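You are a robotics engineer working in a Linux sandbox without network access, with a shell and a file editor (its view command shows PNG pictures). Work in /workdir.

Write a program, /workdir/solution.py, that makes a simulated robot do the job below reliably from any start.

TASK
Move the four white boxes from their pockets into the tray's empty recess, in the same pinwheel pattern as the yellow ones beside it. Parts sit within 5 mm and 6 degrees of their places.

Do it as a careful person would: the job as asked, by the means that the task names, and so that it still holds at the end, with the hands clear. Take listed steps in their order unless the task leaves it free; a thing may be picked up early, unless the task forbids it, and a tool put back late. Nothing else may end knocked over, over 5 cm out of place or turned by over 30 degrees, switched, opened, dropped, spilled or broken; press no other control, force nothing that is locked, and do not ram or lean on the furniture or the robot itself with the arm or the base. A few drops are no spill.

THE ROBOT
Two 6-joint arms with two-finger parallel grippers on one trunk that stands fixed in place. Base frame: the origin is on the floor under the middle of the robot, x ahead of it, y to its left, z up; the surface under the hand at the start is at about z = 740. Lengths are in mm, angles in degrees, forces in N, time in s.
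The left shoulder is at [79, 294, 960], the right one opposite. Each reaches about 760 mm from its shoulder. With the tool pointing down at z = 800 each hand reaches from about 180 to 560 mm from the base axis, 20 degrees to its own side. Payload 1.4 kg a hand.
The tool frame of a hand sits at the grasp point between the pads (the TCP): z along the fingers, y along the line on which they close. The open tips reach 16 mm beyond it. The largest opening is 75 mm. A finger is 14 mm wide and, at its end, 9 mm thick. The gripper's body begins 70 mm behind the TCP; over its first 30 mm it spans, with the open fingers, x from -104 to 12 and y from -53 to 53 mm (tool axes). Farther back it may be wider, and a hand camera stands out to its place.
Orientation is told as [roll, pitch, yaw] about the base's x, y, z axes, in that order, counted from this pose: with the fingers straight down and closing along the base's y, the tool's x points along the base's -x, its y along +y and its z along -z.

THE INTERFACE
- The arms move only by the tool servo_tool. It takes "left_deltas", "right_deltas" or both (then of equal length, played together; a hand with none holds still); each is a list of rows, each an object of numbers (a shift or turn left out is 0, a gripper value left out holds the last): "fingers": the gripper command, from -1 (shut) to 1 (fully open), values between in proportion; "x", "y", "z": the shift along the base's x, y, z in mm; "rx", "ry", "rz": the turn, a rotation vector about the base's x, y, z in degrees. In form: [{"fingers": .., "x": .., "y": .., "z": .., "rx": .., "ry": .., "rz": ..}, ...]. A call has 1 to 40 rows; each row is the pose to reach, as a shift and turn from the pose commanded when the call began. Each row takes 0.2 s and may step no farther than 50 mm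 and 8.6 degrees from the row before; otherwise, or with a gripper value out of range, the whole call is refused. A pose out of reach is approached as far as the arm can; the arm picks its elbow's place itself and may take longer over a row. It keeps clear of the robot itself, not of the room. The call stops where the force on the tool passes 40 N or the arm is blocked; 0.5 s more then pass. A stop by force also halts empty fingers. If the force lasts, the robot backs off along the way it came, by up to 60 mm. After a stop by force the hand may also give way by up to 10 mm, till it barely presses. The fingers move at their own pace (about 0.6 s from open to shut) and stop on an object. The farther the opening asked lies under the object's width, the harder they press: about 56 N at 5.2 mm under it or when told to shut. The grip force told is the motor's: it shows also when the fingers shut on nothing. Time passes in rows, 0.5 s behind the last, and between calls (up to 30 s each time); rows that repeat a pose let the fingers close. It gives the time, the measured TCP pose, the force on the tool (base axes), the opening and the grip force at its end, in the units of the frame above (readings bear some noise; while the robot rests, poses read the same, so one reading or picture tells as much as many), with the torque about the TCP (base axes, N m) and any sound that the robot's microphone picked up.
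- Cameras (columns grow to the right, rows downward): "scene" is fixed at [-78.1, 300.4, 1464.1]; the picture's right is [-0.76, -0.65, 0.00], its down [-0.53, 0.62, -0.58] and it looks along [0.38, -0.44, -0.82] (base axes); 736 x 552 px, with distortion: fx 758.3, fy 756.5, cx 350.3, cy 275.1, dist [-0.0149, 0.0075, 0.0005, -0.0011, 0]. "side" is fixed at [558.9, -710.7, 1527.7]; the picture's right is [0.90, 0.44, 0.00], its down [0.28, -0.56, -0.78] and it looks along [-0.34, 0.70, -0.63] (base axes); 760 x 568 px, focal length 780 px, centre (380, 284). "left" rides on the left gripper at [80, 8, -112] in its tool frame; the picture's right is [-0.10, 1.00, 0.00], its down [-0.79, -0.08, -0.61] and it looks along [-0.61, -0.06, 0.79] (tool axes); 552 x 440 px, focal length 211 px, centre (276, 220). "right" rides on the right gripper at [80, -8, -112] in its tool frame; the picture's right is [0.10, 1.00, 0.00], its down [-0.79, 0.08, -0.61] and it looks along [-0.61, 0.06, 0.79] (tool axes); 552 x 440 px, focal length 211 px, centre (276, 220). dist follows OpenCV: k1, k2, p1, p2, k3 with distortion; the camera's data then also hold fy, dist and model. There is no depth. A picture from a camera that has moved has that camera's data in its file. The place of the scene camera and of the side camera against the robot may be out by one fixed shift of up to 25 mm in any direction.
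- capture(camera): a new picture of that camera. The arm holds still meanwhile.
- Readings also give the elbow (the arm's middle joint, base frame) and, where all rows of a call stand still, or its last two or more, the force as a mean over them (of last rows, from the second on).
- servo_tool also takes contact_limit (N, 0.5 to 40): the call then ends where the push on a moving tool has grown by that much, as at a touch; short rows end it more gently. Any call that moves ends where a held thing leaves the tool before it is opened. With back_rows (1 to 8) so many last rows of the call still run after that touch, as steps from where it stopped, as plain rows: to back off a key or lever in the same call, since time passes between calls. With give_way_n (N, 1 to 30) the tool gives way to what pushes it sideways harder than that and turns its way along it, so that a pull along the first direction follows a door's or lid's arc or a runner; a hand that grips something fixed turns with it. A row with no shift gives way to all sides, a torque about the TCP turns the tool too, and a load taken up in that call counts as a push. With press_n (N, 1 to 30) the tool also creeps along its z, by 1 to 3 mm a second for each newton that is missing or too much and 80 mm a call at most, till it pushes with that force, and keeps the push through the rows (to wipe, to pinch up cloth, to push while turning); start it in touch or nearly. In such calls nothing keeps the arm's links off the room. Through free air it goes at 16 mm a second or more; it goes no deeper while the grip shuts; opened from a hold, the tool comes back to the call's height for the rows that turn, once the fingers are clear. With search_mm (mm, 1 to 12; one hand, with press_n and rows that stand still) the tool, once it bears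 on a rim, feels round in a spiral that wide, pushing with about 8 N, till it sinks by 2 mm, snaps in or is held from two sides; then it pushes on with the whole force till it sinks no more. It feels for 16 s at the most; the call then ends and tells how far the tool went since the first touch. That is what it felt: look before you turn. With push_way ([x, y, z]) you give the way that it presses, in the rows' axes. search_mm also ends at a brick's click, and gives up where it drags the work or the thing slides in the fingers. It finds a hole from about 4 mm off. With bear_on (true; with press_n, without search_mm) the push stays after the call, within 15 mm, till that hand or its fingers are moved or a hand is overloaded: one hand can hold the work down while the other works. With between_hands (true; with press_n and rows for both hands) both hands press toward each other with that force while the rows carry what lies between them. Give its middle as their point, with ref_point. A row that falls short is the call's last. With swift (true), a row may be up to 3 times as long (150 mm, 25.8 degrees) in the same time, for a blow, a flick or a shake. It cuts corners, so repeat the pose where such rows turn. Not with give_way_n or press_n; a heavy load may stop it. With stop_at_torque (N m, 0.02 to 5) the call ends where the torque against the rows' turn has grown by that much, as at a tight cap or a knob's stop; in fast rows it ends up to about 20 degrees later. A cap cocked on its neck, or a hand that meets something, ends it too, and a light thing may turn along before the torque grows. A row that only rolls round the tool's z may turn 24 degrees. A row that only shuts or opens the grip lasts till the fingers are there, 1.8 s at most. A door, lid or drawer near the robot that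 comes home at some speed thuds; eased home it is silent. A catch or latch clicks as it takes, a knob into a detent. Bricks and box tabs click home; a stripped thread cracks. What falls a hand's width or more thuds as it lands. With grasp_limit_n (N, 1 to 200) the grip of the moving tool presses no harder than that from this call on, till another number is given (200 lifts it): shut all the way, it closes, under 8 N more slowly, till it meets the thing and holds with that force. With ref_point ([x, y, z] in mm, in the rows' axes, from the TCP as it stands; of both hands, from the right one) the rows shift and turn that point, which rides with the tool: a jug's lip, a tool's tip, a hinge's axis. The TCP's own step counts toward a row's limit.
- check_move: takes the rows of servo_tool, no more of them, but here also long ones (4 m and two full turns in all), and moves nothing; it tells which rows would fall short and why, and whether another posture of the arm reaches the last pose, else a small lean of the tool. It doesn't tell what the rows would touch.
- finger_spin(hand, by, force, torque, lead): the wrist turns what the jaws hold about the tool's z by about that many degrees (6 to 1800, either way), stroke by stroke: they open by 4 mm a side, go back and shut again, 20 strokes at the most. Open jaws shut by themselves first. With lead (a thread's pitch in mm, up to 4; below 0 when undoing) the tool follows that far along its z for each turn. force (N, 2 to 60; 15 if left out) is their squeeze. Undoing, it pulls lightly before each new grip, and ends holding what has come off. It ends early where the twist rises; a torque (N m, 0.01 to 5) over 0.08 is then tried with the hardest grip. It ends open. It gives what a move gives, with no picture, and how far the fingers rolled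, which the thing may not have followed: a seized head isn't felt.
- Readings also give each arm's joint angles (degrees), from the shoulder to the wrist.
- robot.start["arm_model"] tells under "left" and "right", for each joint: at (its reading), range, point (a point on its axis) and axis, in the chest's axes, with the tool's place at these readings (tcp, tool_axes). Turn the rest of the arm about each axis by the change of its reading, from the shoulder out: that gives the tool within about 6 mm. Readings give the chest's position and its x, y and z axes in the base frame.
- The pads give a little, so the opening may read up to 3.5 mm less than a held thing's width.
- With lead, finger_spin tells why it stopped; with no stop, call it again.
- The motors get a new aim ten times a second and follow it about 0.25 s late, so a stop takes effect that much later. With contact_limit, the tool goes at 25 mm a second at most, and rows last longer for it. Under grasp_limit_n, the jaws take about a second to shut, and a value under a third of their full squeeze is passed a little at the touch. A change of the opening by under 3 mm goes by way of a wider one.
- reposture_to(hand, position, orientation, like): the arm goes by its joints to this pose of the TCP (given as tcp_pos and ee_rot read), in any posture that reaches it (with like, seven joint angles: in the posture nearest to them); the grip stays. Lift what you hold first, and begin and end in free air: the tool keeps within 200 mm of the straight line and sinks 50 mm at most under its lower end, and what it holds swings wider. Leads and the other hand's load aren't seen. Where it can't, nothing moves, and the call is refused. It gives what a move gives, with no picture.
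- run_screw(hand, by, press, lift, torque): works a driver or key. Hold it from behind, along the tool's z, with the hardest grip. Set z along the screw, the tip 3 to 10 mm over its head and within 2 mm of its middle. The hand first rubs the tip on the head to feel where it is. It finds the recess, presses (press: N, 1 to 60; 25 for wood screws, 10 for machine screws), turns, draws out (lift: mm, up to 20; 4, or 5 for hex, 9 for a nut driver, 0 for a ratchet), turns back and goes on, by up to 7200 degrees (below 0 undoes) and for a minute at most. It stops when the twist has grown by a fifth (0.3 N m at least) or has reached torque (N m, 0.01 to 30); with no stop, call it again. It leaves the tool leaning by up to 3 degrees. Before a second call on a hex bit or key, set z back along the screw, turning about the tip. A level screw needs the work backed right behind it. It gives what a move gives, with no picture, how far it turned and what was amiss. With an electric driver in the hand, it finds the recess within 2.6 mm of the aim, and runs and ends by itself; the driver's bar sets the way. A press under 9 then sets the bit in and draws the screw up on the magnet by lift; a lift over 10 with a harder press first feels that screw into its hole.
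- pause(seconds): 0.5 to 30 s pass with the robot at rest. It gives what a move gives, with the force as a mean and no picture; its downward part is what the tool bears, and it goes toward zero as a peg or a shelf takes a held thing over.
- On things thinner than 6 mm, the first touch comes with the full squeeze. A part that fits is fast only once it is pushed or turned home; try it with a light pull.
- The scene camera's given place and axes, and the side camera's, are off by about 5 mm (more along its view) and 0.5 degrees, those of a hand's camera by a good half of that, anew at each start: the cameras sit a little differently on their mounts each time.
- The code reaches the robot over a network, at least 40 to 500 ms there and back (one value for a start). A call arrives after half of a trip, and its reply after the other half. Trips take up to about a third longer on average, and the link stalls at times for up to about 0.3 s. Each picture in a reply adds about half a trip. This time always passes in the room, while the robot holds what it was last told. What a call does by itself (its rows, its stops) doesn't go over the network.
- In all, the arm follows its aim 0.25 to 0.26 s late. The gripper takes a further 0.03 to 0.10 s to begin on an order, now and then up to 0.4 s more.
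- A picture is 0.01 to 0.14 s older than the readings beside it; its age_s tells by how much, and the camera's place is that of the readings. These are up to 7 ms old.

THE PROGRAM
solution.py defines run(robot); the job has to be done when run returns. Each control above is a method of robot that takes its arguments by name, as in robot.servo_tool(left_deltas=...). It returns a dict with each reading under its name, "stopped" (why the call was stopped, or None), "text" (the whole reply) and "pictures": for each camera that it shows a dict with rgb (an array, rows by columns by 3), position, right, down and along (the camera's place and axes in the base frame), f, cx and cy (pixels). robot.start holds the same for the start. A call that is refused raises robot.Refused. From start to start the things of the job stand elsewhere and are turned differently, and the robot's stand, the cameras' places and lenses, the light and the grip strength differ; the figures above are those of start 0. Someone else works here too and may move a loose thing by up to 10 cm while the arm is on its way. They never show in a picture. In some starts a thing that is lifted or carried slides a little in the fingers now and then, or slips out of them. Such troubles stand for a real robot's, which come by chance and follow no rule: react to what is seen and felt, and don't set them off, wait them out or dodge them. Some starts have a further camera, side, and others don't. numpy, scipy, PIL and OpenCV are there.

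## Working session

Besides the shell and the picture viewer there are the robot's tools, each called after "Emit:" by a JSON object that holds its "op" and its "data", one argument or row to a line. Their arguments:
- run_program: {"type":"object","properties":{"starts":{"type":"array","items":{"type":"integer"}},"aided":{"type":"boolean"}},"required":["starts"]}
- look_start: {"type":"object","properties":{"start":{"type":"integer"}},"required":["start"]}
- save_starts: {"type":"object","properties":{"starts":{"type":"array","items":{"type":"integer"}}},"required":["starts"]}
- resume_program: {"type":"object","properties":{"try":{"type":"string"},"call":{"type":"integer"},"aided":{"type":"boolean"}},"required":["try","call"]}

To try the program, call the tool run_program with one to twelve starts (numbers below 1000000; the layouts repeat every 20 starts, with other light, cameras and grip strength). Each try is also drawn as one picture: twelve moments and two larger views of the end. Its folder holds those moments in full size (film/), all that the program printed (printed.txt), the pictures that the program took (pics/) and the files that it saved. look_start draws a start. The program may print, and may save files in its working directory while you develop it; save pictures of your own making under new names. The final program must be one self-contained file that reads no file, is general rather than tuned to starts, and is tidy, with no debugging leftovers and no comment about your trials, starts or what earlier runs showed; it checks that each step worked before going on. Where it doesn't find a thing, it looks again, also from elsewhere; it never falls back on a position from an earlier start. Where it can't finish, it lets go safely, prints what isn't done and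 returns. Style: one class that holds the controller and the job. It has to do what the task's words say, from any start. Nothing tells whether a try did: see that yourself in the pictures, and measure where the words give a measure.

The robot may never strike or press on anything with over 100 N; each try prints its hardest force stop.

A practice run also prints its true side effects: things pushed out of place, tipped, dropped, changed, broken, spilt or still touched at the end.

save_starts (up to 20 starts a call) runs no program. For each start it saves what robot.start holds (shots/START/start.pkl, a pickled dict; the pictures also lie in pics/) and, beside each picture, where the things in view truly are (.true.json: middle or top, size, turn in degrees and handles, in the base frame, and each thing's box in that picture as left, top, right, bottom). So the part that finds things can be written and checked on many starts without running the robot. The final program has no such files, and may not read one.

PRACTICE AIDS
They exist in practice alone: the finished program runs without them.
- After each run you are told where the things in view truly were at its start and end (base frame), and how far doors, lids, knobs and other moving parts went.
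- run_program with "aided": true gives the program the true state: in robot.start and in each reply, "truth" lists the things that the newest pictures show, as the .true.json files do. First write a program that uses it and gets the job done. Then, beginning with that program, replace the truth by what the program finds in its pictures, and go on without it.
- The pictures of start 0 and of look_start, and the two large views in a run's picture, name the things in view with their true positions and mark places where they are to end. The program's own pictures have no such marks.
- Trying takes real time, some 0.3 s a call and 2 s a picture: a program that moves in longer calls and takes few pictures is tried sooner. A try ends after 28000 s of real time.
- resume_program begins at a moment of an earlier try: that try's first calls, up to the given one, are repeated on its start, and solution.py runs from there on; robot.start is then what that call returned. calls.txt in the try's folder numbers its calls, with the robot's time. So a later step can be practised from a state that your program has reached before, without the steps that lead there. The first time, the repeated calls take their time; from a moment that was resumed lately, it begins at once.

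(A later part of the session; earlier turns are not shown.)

```bash
cd /workdir/dev; cat p0_head.py p0_init.py p1_vision.py
```

```text
"""Packs four white boxes into the tray's empty recess, in the pattern of the yellow ones.

The arms' readings are some millimetres and degrees off, so the work is steered by the hand
cameras: in each picture the edges of tray, fingers and boxes are fitted to their known shapes.
Poses are 4 x 4 matrices, in millimetres. The tray frame has its origin on the table under the
tray's middle, x from the pockets toward the recesses and z up.
"""
from functools import cache
from itertools import product
from types import SimpleNamespace

import cv2
import numpy as np
from scipy.spatial.transform import Rotation

HANDS = ("left", "right")
TABLE_Z = 740.0

# The tray and the boxes, in the tray frame.
TRAY_HALF = np.array([120.0, 160.0])
TRAY_TOP = 12.0
FLOOR = 7.0
POCKETS = [np.array([-72.0, 52.0 * k]) for k in range(-2, 3)]
POCKET_HALF = np.array([29.0, 15.0])
RECESS = np.array([55.0, -64.25])
RECESS_HALF = np.array([43.75, 43.75])
PATTERN = np.array([55.0, 64.25])
PATTERN_HALF = np.array([42.6, 42.6, 11.0])
HANDLE_BARS = [((0.0, 149.0 * side, 48.0), (56.0, 6.0, 6.0)) for side in (-1, 1)] + [
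    ((50.0 * end, 149.0 * side, 27.0), (6.0, 6.0, 27.0)) for side in (-1, 1) for end in (-1, 1)]
BOX_HALF = np.array([28.0, 14.0, 11.0])
ON_SIDE_HALF = BOX_HALF[[0, 2, 1]]
BEVEL = 0.6
SLOT_OFFSET = np.array([14.25, 28.75])
STAGES = [(-16.0, y) for y in (-80.0, -48.0, -16.0, 16.0)]
CLUTTER_TOP = 33.0
# A box in the recess whose roll has a sine above this rests with one side on the rim.
WEDGED = 0.072

# A finger's outline in the tool frame, y counted from its pad: camera-side edge and sloping edge.
FINGER_FRONT = np.array([[7, 2.0, 12.5], [7, 3.8, 2.5], [7, 7.3, -16.5], [7, 17.7, -40.5], [7, 22.0, -50.5]])
FINGER_BACK = np.array([[7, 0, 12.5], [-8.5, 0, 12.5], [-20, 0, 0], [-35.5, 0, -17], [-70, 0, -43.5]])
# The room that a finger takes up, in steps from its tip: each step's back (x), underside (z) and thickness.
FINGER_STEPS = np.array([[-7.5, 17.5, 9.0], [-32.5, 5.0, 9.0], [-53.5, -13.0, 18.0], [-76.0, -34.0, 22.0]])
CAMERA_BODY = (88.0, 0.0, -123.0)
CAMERA_HALF = np.array([17.0, 25.0, 17.0])
GRIP_DEPTH = 13.0
GRIP_PLAY = 17.0
SET_BACK = 21.0
PUSH_GAP = 2.0
PUSH_HEIGHT = 6.0
DOWNWARD = np.diag([-1.0, 1.0, -1.0, 1.0])
FAR_AWAY = np.array([[1, 0, 0, 0], [0, 1, 0, 0], [0, 0, 1, 2000], [0, 0, 0, 1.0]])

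# The robot's own beam along the table's near edge, in the base frame.
BEAM = (58.0, 0.0, 828.0)
BEAM_HALF = np.array([100.0, 900.0, 40.0])

# Costs in planning: of putting a box down on the way, and of what cannot be done.
DETOUR = 8.0
HOPELESS = 100.0

ELBOW_LEAST = 38.0
JOINT_MARGIN = 7.0
STRAIN_LIMIT = 28.0
PARKING = {"left": (270.0, 350.0, 980.0), "right": (270.0, -350.0, 980.0)}
LOOKOUTS = [(300, 130), (360, 260), (330, 20)]
OUTLOOKS = [(-100, -40), (-100, -150), (-90, 90), (-10, -70), (0, -210), (0, 130), (-170, -60), (70, -100)]

# Offsets of the hand, in millimetres and degrees, from which a doubtful fit of the tray is begun.
SCATTER = np.vstack([np.zeros(6), *(np.diag([8, 8, 8, 3.5, 3.5, 3.5]) * sign for sign in (-1, 1))])

# How a dropped box may lie, other than flat on its ground: its half size, its top's rise, its roll and pitch.
POSTURES = [(ON_SIDE_HALF, 6, 0, 0), (BOX_HALF, 20, 0, 0)] + [
    (BOX_HALF, rise, roll * sign, pitch * sign) for sign in (-1, 1)
    for rise, roll, pitch in ((0, 10, 0), (0, 0, 6), (8, 28, 0), (10, 0, 20))]
TIPPING_TURN = 50.0

# How an edge shows in a picture.
YELLOW, RIM, GROOVE, STEP, CREASE, DARK = range(6)


def shift(x=0.0, y=0.0, z=0.0):
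    pose = np.eye(4)
    pose[:3, 3] = x, y, z
    return pose


def turn(x=0.0, y=0.0, z=0.0):
    pose = np.eye(4)
    pose[:3, :3] = Rotation.from_rotvec([x, y, z], degrees=True).as_matrix()
    return pose


def inverse(pose):
    return np.linalg.inv(pose)


def carried(pose, points):
    return np.asarray(points) @ pose[:3, :3].T + pose[:3, 3]


def heading(pose):
    return np.degrees(np.arctan2(pose[1, 0], pose[0, 0]))


def rotation_vector(matrix):
    return Rotation.from_matrix(matrix[:3, :3]).as_rotvec(degrees=True)


def tilt(pose):
    return np.degrees(np.arccos(np.clip(pose[2, 2], -1, 1)))


def gap(goal, pose):
    """Shift and turn that lead from pose to goal, in the axes that both are given in."""
    return np.r_[goal[:3, 3] - pose[:3, 3], rotation_vector(goal[:3, :3] @ pose[:3, :3].T)]


def moved(pose, step):
    """The pose after a shift and a turn about its own origin, both in the outer axes."""
    result = turn(*step[3:]) @ pose
    result[:3, 3] = pose[:3, 3] + step[:3]
    return result


def between(start, goal, part):
    """A tool pose part of the way to goal; the hand turns the way that keeps it facing ahead."""
    bearings = [heading(pose @ turn(z=90)) - 90 for pose in (start @ DOWNWARD, goal @ DOWNWARD)]
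    first, last = (np.array(bearings) + 180) % 360 - 180
    rest = gap(turn(z=-last) @ goal, turn(z=-first) @ start)[3:]
    pose = turn(z=first + part * (last - first)) @ turn(*rest * part) @ turn(z=-first) @ start
    pose[:3, 3] = start[:3, 3] + part * (goal[:3, 3] - start[:3, 3])
    return pose


def corners(half):
    return np.array(list(product((-1, 1), repeat=3))) * half


def best_fit(fits):
    return max(fits, key=lambda fit: fit.merit)


def sole(half):
    """Points all over a box's underside."""
    return np.array(list(product(np.linspace(-1, 1, 7), np.linspace(-1, 1, 4), [-1]))) * half


def edge(start, end, outward, kind, spacing=4.0, margin=2.5):
    """Samples of a straight edge, one row each: point, direction, outward direction, kind."""
    start, end = np.asarray(start, float), np.asarray(end, float)
    length = np.linalg.norm(end - start)
    along = (end - start) / length
    reach = np.linspace(margin, length - margin, max(2, round(length / spacing)))
    return np.c_[start + reach[:, None] * along, np.tile(np.r_[along, outward, kind], (len(reach), 1))]


def sides(middle, half):
    """The four sides of a level rectangle: both ends and the outward direction."""
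    for axis, sign in product((0, 1), (-1, 1)):
        outward, along = sign * np.eye(2)[axis], np.eye(2)[1 - axis]
        centre = middle + outward * half[:2]
        yield centre - along * half[:2], centre + along * half[:2], outward


class Setback(Exception):
    """A step did not work out; the job goes on from a fresh look."""


class PinwheelPacker:
    def __init__(self, robot):
        self.robot = robot
        self.state = dict(robot.start)
        self.arms = {hand: self.arm_model(hand) for hand in HANDS}
        self.grips = self.list_grips()
        self.pushers = self.list_pushers()
        self.hand = None
        self.tray = shift(400, 0, TABLE_Z)
        self.slots = []
        self.boxes = []
        self.lost_at = []
        self.held = None
        self.strain = np.zeros(3)
        self.failed_poses = []

    # ---- Pictures and edge fitting

    @staticmethod
    def develop(picture):
        """A picture with the layers that the edge search uses, and its camera's pose as read."""
        rgb = cv2.GaussianBlur(picture["rgb"].astype(np.float32), (0, 0), 0.6)
        red, green, blue = cv2.split(rgb)
        total = red + green + blue + 20
        yellowness = (np.minimum(red, green) - blue) / total
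        greenness = (green - red) / total
        read = shift(*picture["position"])
        axes = np.c_[picture["right"], picture["down"], picture["along"]]
        read[:3, :3] = Rotation.from_matrix(axes).as_matrix()
        return SimpleNamespace(
            rgb=rgb, tint=cv2.merge([yellowness, greenness, np.log(total)]), read=read,
            focal=picture["f"], centre=np.array([picture["cx"], picture["cy"]]) - 0.5,
            clear=np.ones(total.shape, np.uint8))

    @staticmethod
    def pixels(view, points):
        """Where points, given in the camera's frame, show in the picture."""
        return points[..., :2] / np.maximum(points[..., 2:], 1.0) * view.focal + view.centre

    @staticmethod
    def sample(layer, pixels):
        pixels = pixels.astype(np.float32)
        flat = pixels.reshape(len(pixels), -1, 2)
        values = cv2.remap(layer, flat[..., 0], flat[..., 1], cv2.INTER_LINEAR)
        return values.reshape(pixels.shape[:-1] + layer.shape[2:])

    @staticmethod
    def hidden(eye, points, solids):
        """Which points lie behind or in one of the solids, each a pose and a half size."""
        result = np.zeros(len(points), bool)
        for pose, half in solids:
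            local = inverse(pose)
            origin = carried(local, eye)
            ray = carried(local, points) - origin + 1e-9
            first, second = (-half - origin) / ray, (half - origin) / ray
            enter, leave = np.minimum(first, second).max(1), np.maximum(first, second).min(1)
            result |= (enter < leave) & (enter < 1) & (leave > 0)
        return result

    def profiles(self, view, pose, edges, window):
        """For each edge sample in sight, how much it looks like its edge at offsets across it."""
        points = carried(pose, edges[:, :3])
        spot = self.pixels(view, points)
        height, width = view.clear.shape
        seen = (points[:, 2] > 25) & np.all((spot > 3) & (spot < [width - 4, height - 4]), axis=1)
        column, row = spot[seen].round().astype(int).T
        seen[seen] = (view.clear[row, column] > 0) | (edges[seen, 9] == DARK)
        edges, spot = edges[seen], spot[seen]
        if not len(edges):
            return None
        along = self.pixels(view, carried(pose, edges[:, :3] + edges[:, 3:6])) - spot
        along /= np.linalg.norm(along, axis=1, keepdims=True) + 1e-9
        across = np.c_[-along[:, 1], along[:, 0]]
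        outward = self.pixels(view, carried(pose, edges[:, :3] + edges[:, 6:9])) - spot
        across *= np.where((outward * across).sum(1) < 0, -1, 1)[:, None]
        offsets = np.arange(-window - 2, window + 2.01, 0.25)
        grid = (spot[:, None, None] + across[:, None, None] * offsets[:, None, None]
                + along[:, None, None] * np.array([-1.5, 0.0, 1.5])[:, None])
        rgb, tint = self.sample(view.rgb, grid).mean(2), self.sample(view.tint, grid).mean(2)
        level = rgb.mean(2)
        step = np.linalg.norm(rgb[:, 5:-11] - rgb[:, 11:-5], axis=2) / (level.mean(1)[:, None] + 10)
        drop = tint[:, :-16] - tint[:, 16:]
        groove = (np.minimum(level[:, 2:-14], level[:, 14:-2]) - level[:, 8:-8]) / (level[:, 8:-8] + 10)
        ridge = (level[:, 8:-8] - np.maximum(level[:, 2:-14], level[:, 14:-2])) / (level[:, 8:-8] + 10)
        by_kind = np.stack([step * np.clip(drop[..., 0] / 0.15, 0, 1),
                            step * np.clip(-drop[..., 1] / 0.04, 0, 1),
                            2 * groove, step, step + 4 * ridge.clip(0),
                            step * np.clip(-drop[..., 2] / 0.3, 0, 1)])
        response = by_kind[edges[:, 9].astype(int), np.arange(len(edges))]
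        return SimpleNamespace(edges=edges, spot=spot, across=across, offsets=offsets[8:-8], response=response)

    @staticmethod
    def matches(found, window):
        """The best offset of each profile, to a fraction of a pixel, and whether it is a clear one."""
        response, offsets = found.response, found.offsets
        peak = np.zeros_like(response, bool)
        peak[:, 1:-1] = (response[:, 1:-1] > response[:, :-2]) & (response[:, 1:-1] >= response[:, 2:])
        merit = peak * np.sqrt(np.clip(response, 0, 0.6)) * np.exp(-0.5 * (offsets / window) ** 2)
        best = np.clip(merit.argmax(1), 1, len(offsets) - 2)
        rows = np.arange(len(best))
        before, top, after = (response[rows, best + k] for k in (-1, 0, 1))
        fraction = np.clip(0.5 * (before - after) / (before - 2 * top + after - 1e-9), -1, 1)
        return offsets[best] + 0.25 * fraction, peak[rows, best] & (top > 0.06)

    def fit(self, view, pose, edges_from, prior, spread, windows, pivot=np.eye(4)):
        """Fits a body's pose in the camera's frame to its edges in the picture, starting from pose.

        edges_from(eye) gives the edge samples that show from that point, in the body's frame.
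        spread tells how far the body may lie from prior, along and about the axes of pivot.
        Returns the pose and the number of samples in sight; of those that agree with the pose, the share,
        the count and, as merit, the product of both.
        """
        stiffness = np.diag(1 / np.square(np.asarray(spread, float)))
        result = SimpleNamespace(pose=pose, samples=0, share=0.0, count=0, merit=0.0)
        for window in windows:
            found = self.profiles(view, result.pose, edges_from(inverse(result.pose)[:3, 3]), window)
            if found is None:
                break
            offset, clear = self.matches(found, window)
            goal = found.spot + found.across * offset[:, None]
            local, across, scale = carried(inverse(pivot), found.edges[:, :3]), found.across, max(0.35, window / 4)
            frame = result.pose @ pivot
            for _ in range(4):
                points = carried(frame, local)
                miss = ((goal - self.pixels(view, points)) * across).sum(1)
                pull = np.c_[across, -(across * points[:, :2]).sum(1) / points[:, 2]]
                pull = (pull * view.focal / points[:, 2:]) @ frame[:3, :3]
                slope = np.c_[pull, np.radians(np.cross(local, pull))]
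                weight = clear / (1 + (miss / scale) ** 2) / (3 * scale) ** 2
                home = gap(inverse(frame) @ prior @ pivot, np.eye(4))
                step = np.linalg.solve(slope.T @ (slope * weight[:, None]) + stiffness,
                                       slope.T @ (miss * weight) + stiffness @ home)
                frame = frame @ moved(np.eye(4), step)
            agree = clear & (np.abs(miss) < 0.8)
            result = SimpleNamespace(pose=frame @ inverse(pivot), samples=len(agree), share=agree.mean(),
                                     count=int(agree.sum()), merit=agree.mean() * agree.sum())
        return result

    def slid_into_place(self, view, pose, edges, window):
        """The pose after the swing of the camera that lays the edges best onto the picture's."""
        found = self.profiles(view, pose, edges, window)
        if found is None:
            return pose
        response = cv2.dilate(np.clip(found.response, 0, 0.3).astype(np.float32), np.ones((1, 17)))
        steps = np.arange(-window, window + 1, 2.0)
        swings = np.array(list(product(steps, steps, np.arange(-4.5, 5, 1.5) * window / 30)))
        x, y = ((found.spot - view.centre) / view.focal).T
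        flow = np.stack([np.c_[1 + x * x, x * y], np.c_[x * y, 1 + y * y],
                         np.radians(np.c_[-y, x]) * view.focal])
        index = ((swings @ (flow * found.across).sum(2) + window) * 4).round().astype(int)
        inside = (index >= 0) & (index < response.shape[1])
        votes = (response[np.arange(len(x)), np.clip(index, 0, response.shape[1] - 1)] * inside).sum(1)
        right, down, roll = swings[votes.argmax()]
        return turn(np.degrees(-down / view.focal), np.degrees(right / view.focal), roll) @ pose

    # ---- The shapes

    def beam(self):
        return inverse(self.tray) @ shift(*BEAM), BEAM_HALF

    def fixtures(self):
        """The yellow pattern, the robot's beam and the tray's handles, as poses and half sizes."""
        handles = [(shift(*middle), np.array(half)) for middle, half in HANDLE_BARS]
        return [(shift(*PATTERN, FLOOR + BOX_HALF[2]), PATTERN_HALF), self.beam(), *handles]

    def solids(self, without=None):
        """The fixtures and the white boxes."""
        return self.fixtures() + [(box.pose, box.half) for box in self.boxes if box is not without]

    def screens(self, without=None):
        """The solids as they block the view: the beam's place is only roughly known, the handles are round."""
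        margins = [-0.4, -10.0] + [-2.0] * len(HANDLE_BARS) + [1.3] * len(self.boxes)
        return [(pose, half + margin) for (pose, half), margin in zip(self.solids(without), margins)]

    def tray_edges(self, eye):
        rows = []
        for start, end, outward in sides(np.zeros(2), TRAY_HALF):
            facing = (eye[:2] - start) @ outward > 0
            for z, kind in ((0.0, RIM), (TRAY_TOP, STEP)) if facing else ((TRAY_TOP, RIM),):
                rows.append(edge([*start, z], [*end, z], [*outward, 0], kind, 7, 14))
        hollows = [(RECESS, RECESS_HALF)] + [
            (pocket, POCKET_HALF) for pocket in POCKETS
            if all(np.linalg.norm(box.pose[:2, 3] - pocket) > 20 for box in self.boxes)]
        for middle, half in hollows:
            for start, end, outward in sides(middle, half):
                if (eye[:2] - start) @ outward < 0:
                    rows.append(edge([*start, FLOOR + 2], [*end, FLOOR + 2], [*outward, 0], GROOVE, 4, 4))
        top = FLOOR + 2 * BOX_HALF[2] - 0.2
        for start, end, outward in sides(PATTERN, PATTERN_HALF):
            facing = (eye[:2] - start) @ outward > 0
            rows.append(edge([*start, top], [*end, top], [*outward, 0], STEP if facing else YELLOW, 6))
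            if facing and (eye[:2] - start) @ outward > 0.25 * eye[2]:
                rows.append(edge([*start + outward, TRAY_TOP - 1], [*end + outward, TRAY_TOP - 1],
                                 [*outward, 0], YELLOW, 6))
        rows = np.vstack(rows)
        base = shift(z=FLOOR / 2), np.r_[TRAY_HALF, FLOOR / 2] - 0.2
        return rows[~self.hidden(eye, rows[:, :3], [base, *self.screens()])]

    def box_edges(self, box, pose, eye):
        """The box's rounded edges that show from eye, in its own frame; a resting box's foot is left out."""
        rows, normals = [], np.eye(3)
        for axis, first, second in product(range(3), (-1, 1), (-1, 1)):
            faces = first * normals[axis - 1], second * normals[axis - 2]
            middle = (faces[0] + faces[1]) * (box.half - BEVEL)
            sight = (eye - middle) / np.linalg.norm(eye - middle)
            narrow, wide = sorted(faces, key=lambda face: face @ sight)
            foot = middle[2] < 0 and box is not self.held
            sliver = 0 < narrow @ sight < 0.08 and wide[2] == 0
            if wide @ sight > 0.08 and not foot and not sliver:
                crease = narrow @ sight > 0.08
                bulge = narrow + wide if crease else narrow * (wide @ sight) - wide * min(0, narrow @ sight)
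                middle = middle + BEVEL * bulge / np.linalg.norm(bulge)
                run = normals[axis] * box.half
                rows.append(edge(middle - run, middle + run, narrow, CREASE if crease else STEP, 2.5))
        rows = np.vstack(rows)
        solids = self.screens(without=box) + [(shift(z=TRAY_TOP / 2), np.r_[TRAY_HALF, TRAY_TOP / 2])]
        return rows[~self.hidden(carried(pose, eye), carried(pose, rows[:, :3]), solids)]

    @staticmethod
    def finger_outline(opening, side):
        return [(line + [0, opening / 2, 0]) * [1, side, 1] for line in (FINGER_FRONT, FINGER_BACK)]

    def finger_edges(self, opening):
        rows = []
        for side in (-1, 1):
            front, back = self.finger_outline(opening, side)
            for line, outward in ((front, side), (back[:4], -side)):
                rows += [edge(start, end, [0, outward, 0], DARK, 1.5, 2)
                         for start, end in zip(line[:-1], line[1:])]
        return np.vstack(rows)

    def mask_gripper(self, view, opening):
        """Marks what the hand's own fingers and body hide."""
        outlines = [[[7, -70, -50], [7, 70, -50], [7, 70, -110], [7, -70, -110]]]
        for side in (-1, 1):
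            front, back = self.finger_outline(opening, side)
            outlines.append(np.vstack([front[::-1], back]))
        for outline in outlines:
            spots = self.pixels(view, carried(inverse(view.mount), outline))
            cv2.fillPoly(view.clear, [spots.round().astype(np.int32)], 0)
        view.clear = cv2.erode(view.clear, np.ones((7, 7), np.uint8))

    def calibrate(self, view, arm, opening):
        """Finds from the open fingers where the camera really sits on the hand."""
        edges = self.finger_edges(opening)
        nominal = inverse(arm.read_mount)
        trials = [self.fit(view, shift(z=depth) @ nominal, lambda eye: edges, nominal, [6, 6, 6, 0.2, 0.2, 0.2],
                           (12, 8, 5, 3, 2, 1.5)) for depth in (-8, 0, 8)]
        arm.mount_fits.append(max(trials, key=lambda trial: trial.share))
        best = max(fit.share for fit in arm.mount_fits)
        steps = [gap(inverse(fit.pose), arm.read_mount) for fit in arm.mount_fits if fit.share >= 0.85 * best]
        arm.mount = moved(arm.read_mount, np.median(steps, axis=0))

    # ---- Finding the tray

    def fit_tray(self, view, guess, doubt, offsets=((0,) * 6,)):
        """Fits the tray's pose in the camera's frame, from a guess and from offsets to it.

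        doubt tells by how many millimetres and degrees the guess may have the hand wrong.
        """
        pivot = inverse(view.mount @ guess)
        trials = []
        for offset in offsets:
            start = guess @ pivot @ moved(np.eye(4), np.array(offset)) @ inverse(pivot)
            if doubt[0] > 3:
                start = self.slid_into_place(view, start, self.tray_edges(inverse(start)[:3, 3]),
                                             24 if doubt[0] < 12 else 34)
            trials.append(self.fit(view, start, self.tray_edges, guess, np.repeat(doubt, 3), (6, 4, 2.5, 1.5), pivot))
        return best_fit(trials)

    @staticmethod
    def plan_view(view, layer, frame, size, scale):
        """The layer as it would lie on the x-y plane of a frame, given in the camera's, with its origin in the middle."""
        to_camera = frame @ shift(-size * scale / 2, -size * scale / 2)
        lens = np.array([[view.focal, 0, view.centre[0]], [0, view.focal, view.centre[1]], [0, 0, 1]])
        mapping = lens @ (to_camera[:3, [0, 1, 3]] * [scale, scale, 1])
        plan = cv2.warpPerspective(layer, mapping, (size, size), flags=cv2.INTER_LINEAR | cv2.WARP_INVERSE_MAP)
        depth = mapping[2, 0] * np.arange(size) + mapping[2, 1] * np.arange(size)[:, None] + mapping[2, 2]
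        plan[depth < 30] = 0
        return plan

    def tray_guesses(self, view):
        """Poses in the camera's frame at which green mat around and yellow within look most like the tray."""
        def total(plan, half):
            return cv2.boxFilter(plan, -1, tuple(2 * np.round(half[:2] / scale).astype(int) + 1), normalize=False)

        scale, size = 5.0, 240
        green = np.clip(view.tint[..., 1] / 0.04 - 0.5, 0, 1) * view.clear
        yellow = np.float32(view.tint[..., 0] > 0.17) * view.clear
        found = []
        for angle in range(0, 360, 6):
            frame = inverse(view.read) @ shift(450, 0, TABLE_Z) @ turn(z=angle)
            mat = self.plan_view(view, green, frame @ shift(z=TRAY_TOP / 2), size, scale)
            pattern = self.plan_view(view, 1.5 * yellow - 0.5 * view.clear.astype(np.float32),
                                     frame @ shift(*PATTERN, 25), size, scale)
            score = total(mat, TRAY_HALF + 20) - 3 * total(mat, TRAY_HALF - 5) + 4 * total(pattern, PATTERN_HALF)
            _, most, _, spot = cv2.minMaxLoc(score)
            found.append((most, frame @ shift(*(np.array(spot) - size / 2) * scale)))
        peaks = [item for k, item in enumerate(found) if item[0] >= max(found[k - 1][0], found[(k + 1) % len(found)][0])]
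        return [pose for _, pose in sorted(peaks, key=lambda item: -item[0])[:3]]

    def find_tray(self, view):
        """The fit of the tray, found afresh wherever it stands."""
        first = best_fit(self.fit_tray(view, guess, (25, 5)) for guess in self.tray_guesses(view))
        return self.fit_tray(view, first.pose, (25, 5), SCATTER)
```

```bash
cd /workdir/dev; cat p2_boxes.py p3_arm.py
```

```text
    # ---- Finding the white boxes

    @staticmethod
    def ground(place):
        """The height of the surface on which a box with its middle at this place rests."""
        place = np.asarray(place)[..., :2]
        sunk = np.all(np.abs(place - RECESS) < RECESS_HALF - 11, axis=-1)
        for pocket in POCKETS:
            sunk = sunk | np.all(np.abs(place - pocket) < 4, axis=-1)
        return np.where(sunk, FLOOR, np.where(np.all(np.abs(place) < TRAY_HALF, axis=-1), TRAY_TOP, 0.0))

    def lid_candidates(self, view):
        """Poses of level boxes at which the picture shows an even, pale rectangle like their top."""
        scale, size = 2.0, 360
        long, short = (BOX_HALF[:2] / scale).round().astype(int)
        pale = (view.tint[..., 0] < 0.1) & (np.abs(view.tint[..., 1]) < 0.035) & (view.rgb.mean(2) > 70)
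        layers = cv2.merge([view.tint[..., 2], np.float32(pale), np.float32(view.clear)])
        found = []
        for ground, angle in product((0.0, FLOOR, TRAY_TOP), range(0, 180, 6)):
            frame = shift(-40, -20, ground + 2 * BOX_HALF[2]) @ turn(z=angle)
            light, pale, clear = cv2.split(self.plan_view(view, layers, view.tray @ frame, size, scale))
            inner = (2 * long - 3, 2 * short - 3)
            rough = np.sqrt(np.abs(cv2.blur(light * light, inner) - cv2.blur(light, inner) ** 2))
            sidelong, endlong = cv2.blur(light, (long - 1, 1)), cv2.blur(light, (1, 2 * short - 3))
            steps = [np.roll(endlong, sign * (long - 1), 1) - np.roll(endlong, sign * (long + 1), 1)
                     for sign in (-1, 1)]
            steps += [np.roll(np.roll(sidelong, sign * (short - 1), 0) - np.roll(sidelong, sign * (short + 1), 0),
                              end * (long // 2), 1) for sign in (-1, 1) for end in (-1, 1)]
            score = np.mean([np.sqrt(np.clip(np.maximum(step, -0.6 * step), 0, 0.4)) for step in steps], axis=0)
            score = (score - rough) * (cv2.blur(pale * clear, inner) > 0.85)
            rows, columns = np.nonzero((score > 0.2) & (score == cv2.dilate(score, np.ones((7, 7)))))
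            places = carried(frame, np.c_[(np.c_[columns, rows] - size / 2) * scale, np.zeros(len(rows))])
            found += [(score[row, column], shift(*place[:2], ground + BOX_HALF[2]) @ turn(z=angle))
                      for row, column, place in zip(rows, columns, places) if self.ground(place) == ground]
        best = []
        for _, pose in sorted(found, key=lambda item: -item[0]):
            if all(np.linalg.norm(pose[:2, 3] - other[:2, 3]) > 10 for other in best):
                best.append(pose)
        return best[:10]

    def fit_box(self, view, box, prior, spread, windows, pivot=np.eye(4), start=None):
        """Fits a box's pose in the tray frame; also gives how well the picture bears it out."""
        start = prior if start is None else start
        fit = self.fit(view, view.tray @ start, lambda eye: self.box_edges(box, start, eye),
                       view.tray @ prior, spread, windows, pivot)
        fit.pose = inverse(view.tray) @ fit.pose
        return fit

    def lid_looks(self, view, box):
        """How blotchy a box's top is, apart from even shading, and by how much it outshines what lies around it."""
        def shown(points):
            points = carried(box.pose, np.c_[points, np.full(len(points), box.half[2])])
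            spot = self.pixels(view, carried(view.tray, points))[None]
            seen = self.sample(view.clear, spot)[0] > 0
            seen &= ~self.hidden(inverse(view.tray)[:3, 3], points, self.screens(without=box))
            return np.log(self.sample(view.rgb, spot)[0].mean(1) + 5), seen

        grid = np.array(list(product(np.linspace(-1, 1, 13), np.linspace(-1, 1, 7)))) * (box.half[:2] - 3)
        light, seen = shown(grid)
        if seen.mean() < 0.4:
            return SimpleNamespace(rough=1.0, contrast=0.0)
        plane = np.c_[grid, np.ones(len(grid))][seen]
        blotches = light[seen] - plane @ np.linalg.lstsq(plane, light[seen], rcond=None)[0]
        contrast = []
        for start, end, outward in sides(np.zeros(2), box.half):
            line = np.linspace(start, end, 14)[1:-1]
            (inside, seen_in), *outside = (shown(line + reach * outward) for reach in (-3, 2.5, 5))
            both = seen_in & outside[0][1] & outside[1][1]
            if both.sum() > 3:
                contrast.append(max(0.0, min(np.median((inside - level)[both]) for level, _ in outside)))
        return SimpleNamespace(rough=blotches.std(), contrast=np.mean(contrast) if contrast else 0.0)

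    # ---- Reach and clearance

    def arm_model(self, hand):
        """An arm's joints and camera mount, and what has been learnt of its errors."""
        model = self.state["arm_model"][hand]
        chest = shift(*self.state["chest position"])
        chest[:3, :3] = np.transpose(self.state["chest axes"])
        tool = shift(*model["tcp"])
        tool[:3, :3] = Rotation.from_matrix(np.transpose(model["tool_axes"])).as_matrix()
        real = np.any(model["axis"], axis=1)
        at, limits, axes, points = (np.array(model[key], float)[real] for key in ("at", "range", "axis", "point"))
        limits += [JOINT_MARGIN, -JOINT_MARGIN]
        limits[2, 0] = ELBOW_LEAST
        mount = inverse(self.read(hand)) @ self.develop(self.state["pictures"][hand]).read
        return SimpleNamespace(at=at, limits=limits, axes=axes @ chest[:3, :3].T, points=carried(chest, points),
                               tool=chest @ tool, read_mount=mount, mount=mount, mount_fits=[],
                               error=np.zeros(6), looked_from=FAR_AWAY)

    def reach(self, hand, poses):
        """For tool poses in the tray frame: how much the joints have to spare, the elbow above all, or -1."""
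        arm = self.arms[hand]
        goals = np.array([moved(self.tray @ pose, -arm.error) for pose in poses])
        angles = np.tile(arm.at, (len(goals), 1))
        weight = np.array([1, 1, 1, 4, 4, 4.0])
        for _ in range(30):
            chain, axes, points = np.tile(np.eye(4), (len(goals), 1, 1)), [], []
            for axis, point, change in zip(arm.axes, arm.points, (angles - arm.at).T):
                axes.append(chain[:, :3, :3] @ axis)
                points.append(chain[:, :3, :3] @ point + chain[:, :3, 3])
                link = np.tile(np.eye(4), (len(goals), 1, 1))
                link[:, :3, :3] = Rotation.from_rotvec(np.outer(change, axis), degrees=True).as_matrix()
                link[:, :3, 3] = point - link[:, :3, :3] @ point
                chain = chain @ link
            tool = chain @ arm.tool
            twist = Rotation.from_matrix(goals[:, :3, :3] @ tool[:, :3, :3].transpose(0, 2, 1))
            miss = np.c_[goals[:, :3, 3] - tool[:, :3, 3], twist.as_rotvec(degrees=True)] * weight
            slope = np.stack([np.c_[np.radians(np.cross(axis, tool[:, :3, 3] - point)), axis] * weight
                              for axis, point in zip(axes, points)], axis=1)
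            step = np.linalg.solve(slope @ slope.transpose(0, 2, 1) + 0.05 * np.eye(6), slope @ miss[..., None])
            angles = np.clip(angles + np.clip(step[..., 0], -15, 15), *arm.limits.T)
        spare = (np.minimum(angles - arm.limits[:, 0], arm.limits[:, 1] - angles) * [2, 2, 1, 2, 2, 2]).min(1)
        return np.where(np.linalg.norm(miss, axis=1) < 0.5, spare, -1.0)

    @staticmethod
    def hand_points(opening, play=0.0):
        """Points all over the gripper and its camera in the tool frame, with the fingers closing by play."""
        points = []
        for back, bottom, thickness in FINGER_STEPS:
            across = np.linspace(max(0.0, opening - play) / 2, opening / 2 + thickness, 3)
            points += product(np.linspace(back, 7, round(-back / 9) + 2), np.r_[-across, across], (bottom, bottom - 8))
        wide = 37 + opening / 3
        points += product(np.linspace(-104, 12, 12), np.linspace(-wide, wide, 12), [-52])
        points += product((-104, -46, 12), (-wide, wide), (-76, -100))
        return np.vstack([points, CAMERA_BODY + corners(CAMERA_HALF)])

    @staticmethod
    def clearance(poses, points, solids, margin=0.0):
        """For each pose, the least distance from the points that ride with it to the solids."""
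        poses = np.array(poses)
        cloud = points @ poses[:, :3, :3].transpose(0, 2, 1) + poses[:, None, :3, 3]
        least = np.full(len(poses), np.inf)
        for pose, half in solids:
            beyond = np.abs(carried(inverse(pose), cloud)) - half - margin
            distance = np.linalg.norm(np.maximum(beyond, 0), axis=2) + np.minimum(beyond.max(2), 0)
            least = np.minimum(least, distance.min(1))
        return least

    def doubt(self, pose):
        """By how many millimetres and degrees the arm's error at this pose may differ from the last seen."""
        distance, angle = np.linalg.norm(gap(pose, self.arms[self.hand].looked_from).reshape(2, 3), axis=1)
        return min(18, 1 + 0.04 * distance + 0.1 * angle), min(4, 0.3 + 0.008 * distance + 0.03 * angle)

    def passable(self, poses):
        """Whether the hand and its load can pass through these tool poses without a look."""
        points = self.hand_points(self.opening())
        if self.held is not None:
            points = np.vstack([points, carried(self.held.grip, sole(self.held.half))])
        sway = np.array([3 + self.doubt(pose)[0] for pose in poses])
        margin = np.c_[sway, sway, np.full(len(sway), 13)][:, None]
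        clutter = np.eye(4), np.array([2000, 2000, CLUTTER_TOP])
        return self.clearance(poses, points, [clutter, *self.solids(without=self.held)], margin).min() > 0

    # ---- Moving

    def read(self, hand):
        """The tool's pose in the base frame, as the motors tell it."""
        pose = shift(*self.state[f"{hand}_tcp_pos"])
        pose[:3, :3] = Rotation.from_euler("xyz", self.state[f"{hand}_ee_rot"], degrees=True).as_matrix()
        return pose @ DOWNWARD

    def tool(self):
        """The working tool's pose in the tray frame: its reading, corrected by the last picture."""
        return inverse(self.tray) @ moved(self.read(self.hand), self.arms[self.hand].error)

    def opening(self):
        return self.state[f"{self.hand}_opening"]

    def rows(self, start, poses):
        """Rows that lead through poses, as shifts and turns from start, all in the tray frame."""
        steps = [gap(self.tray @ pose, self.tray @ start) for pose in poses]
        return [dict(zip(("x", "y", "z", "rx", "ry", "rz"), map(float, step))) for step in steps]

    def servo(self, rows, **options):
        """Plays rows with the working hand. A stop, or a box that has gone, is a setback."""
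        before = self.read(self.hand)
        reply = self.robot.servo_tool(**{f"{self.hand}_deltas": rows}, **options)
        self.state.update(reply)
        asked = np.array([rows[-1].get(axis, 0.0) for axis in "xyz"])
        self.strain += (asked - gap(self.read(self.hand), before)[:3]) @ self.tray[:3, :3]
        if reply["stopped"]:
            self.strain[:] = 0
        if self.held is not None:
            self.held.pose = self.tool() @ self.held.grip
            if self.opening() < self.held.width - 6:
                self.forget(self.held)
                raise Setback("the box slipped out of the fingers")
        if reply["stopped"]:
            raise Setback(f"the arm stopped: {reply['stopped']}")

    @staticmethod
    def path(start, goals, pace):
        """Poses from start through the goals, at most pace millimetres apart."""
        poses = []
        for goal in goals:
            swing = 2 * np.linalg.norm(gap(between(start, goal, 0.5), start)[3:])
            count = int(np.ceil(max(np.linalg.norm(gap(goal, start)[:3]) / pace, swing / 6.5, 1e-3)))
            poses += [between(start, goal, (k + 1) / count) for k in range(count)]
            start = goal
        return poses

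    def move(self, *goals, pace=6.0):
        """Moves through tool poses in the tray frame and comes to rest at the last."""
        start = self.tool()
        poses = self.path(start, goals, pace)
        poses.append(poses[-1])
        for first in range(0, len(poses), 38):
            part = poses[first:first + 38]
            self.servo(self.rows(start, part))
            start = part[-1]
        if np.linalg.norm(self.strain) > STRAIN_LIMIT:
            self.relax()
            raise Setback("the hand is held up")

    def relax(self, slack=(2, 2, 3)):
        """Takes the strain out of the arm, but for some slack, by bringing its aim back to where it is."""
        excess = self.strain - np.clip(self.strain, -np.array(slack), slack)
        if np.abs(excess).max() > 1:
            start = self.tool()
            self.servo(self.rows(start, self.path(start, [shift(*-excess) @ start] * 2, 8)))
        self.strain[:] = 0

    def nudge(self, x=0.0, y=0.0, z=0.0, pace=6.0):
        self.move(shift(x, y, z) @ self.tool(), pace=pace)

    def set_fingers(self, opening):
        if abs(opening - self.opening()) > 1.5:
            self.servo([{"fingers": float(np.clip(2 * opening / 75 - 1, -1, 1))}] * 3)

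    def crossing(self, start, goal):
        """The two tool poses, raised so far that the way between them leads over everything."""
        for height in np.arange(0, 200, 6.0) + min(start[2, 3], goal[2, 3]):
            lifted, over = (shift(z=max(0.0, height - pose[2, 3])) @ pose for pose in (start, goal))
            if self.passable([lifted, *self.path(lifted, [over], 10)]):
                break
        return [lifted, over]

    def route(self, start, goal):
        """The corners of a way from start to over goal; where the arm would be stretched, it bends toward the robot."""
        def stretched(way):
            return np.mean(self.reach(self.hand, self.path(start, way, 25)) < 0)

        direct = self.crossing(start, goal)
        if stretched(direct) < 0.25:
            return direct
        first, last = (inverse(self.tray) @ shift(x=-70) @ self.tray @ pose for pose in direct)
        bent = self.crossing(start, first) + self.crossing(first, last) + self.crossing(last, goal)
        return bent if stretched(bent) < 0.5 * stretched(direct) else direct

    def travel(self, goal):
        """Goes to a tool pose over all that is in the way; in tight room it looks before coming down."""
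        self.relax((8, 8, 8))
        *way, over = self.route(self.tool(), goal)
        if way[0][2, 3] > self.tool()[2, 3] + 8:
            way = [way[0], way[0], *way]
        if self.passable(self.path(over, [goal], 10)):
            self.move(*way, over, goal, pace=25.0)
        else:
            self.move(*way, over, pace=25.0)
            for _ in range(3):
                self.look()
                if np.abs(gap(over, self.tool())[[0, 1, 3, 4, 5]]).max() < 3:
                    break
                self.move(over)
            self.move(goal, pace=10.0)
        self.strain[:] = 0

    def engage(self, hand):
        """Makes this the working hand, with the other one out of its way."""
        if hand != self.hand:
            self.hand = HANDS[1 - HANDS.index(hand)]
            self.park()
            self.hand = hand

    def park(self):
        goal = inverse(self.tray) @ shift(*PARKING[self.hand]) @ DOWNWARD
        if np.linalg.norm(gap(goal, self.tool())[:3]) > 40:
            self.travel(goal)
```

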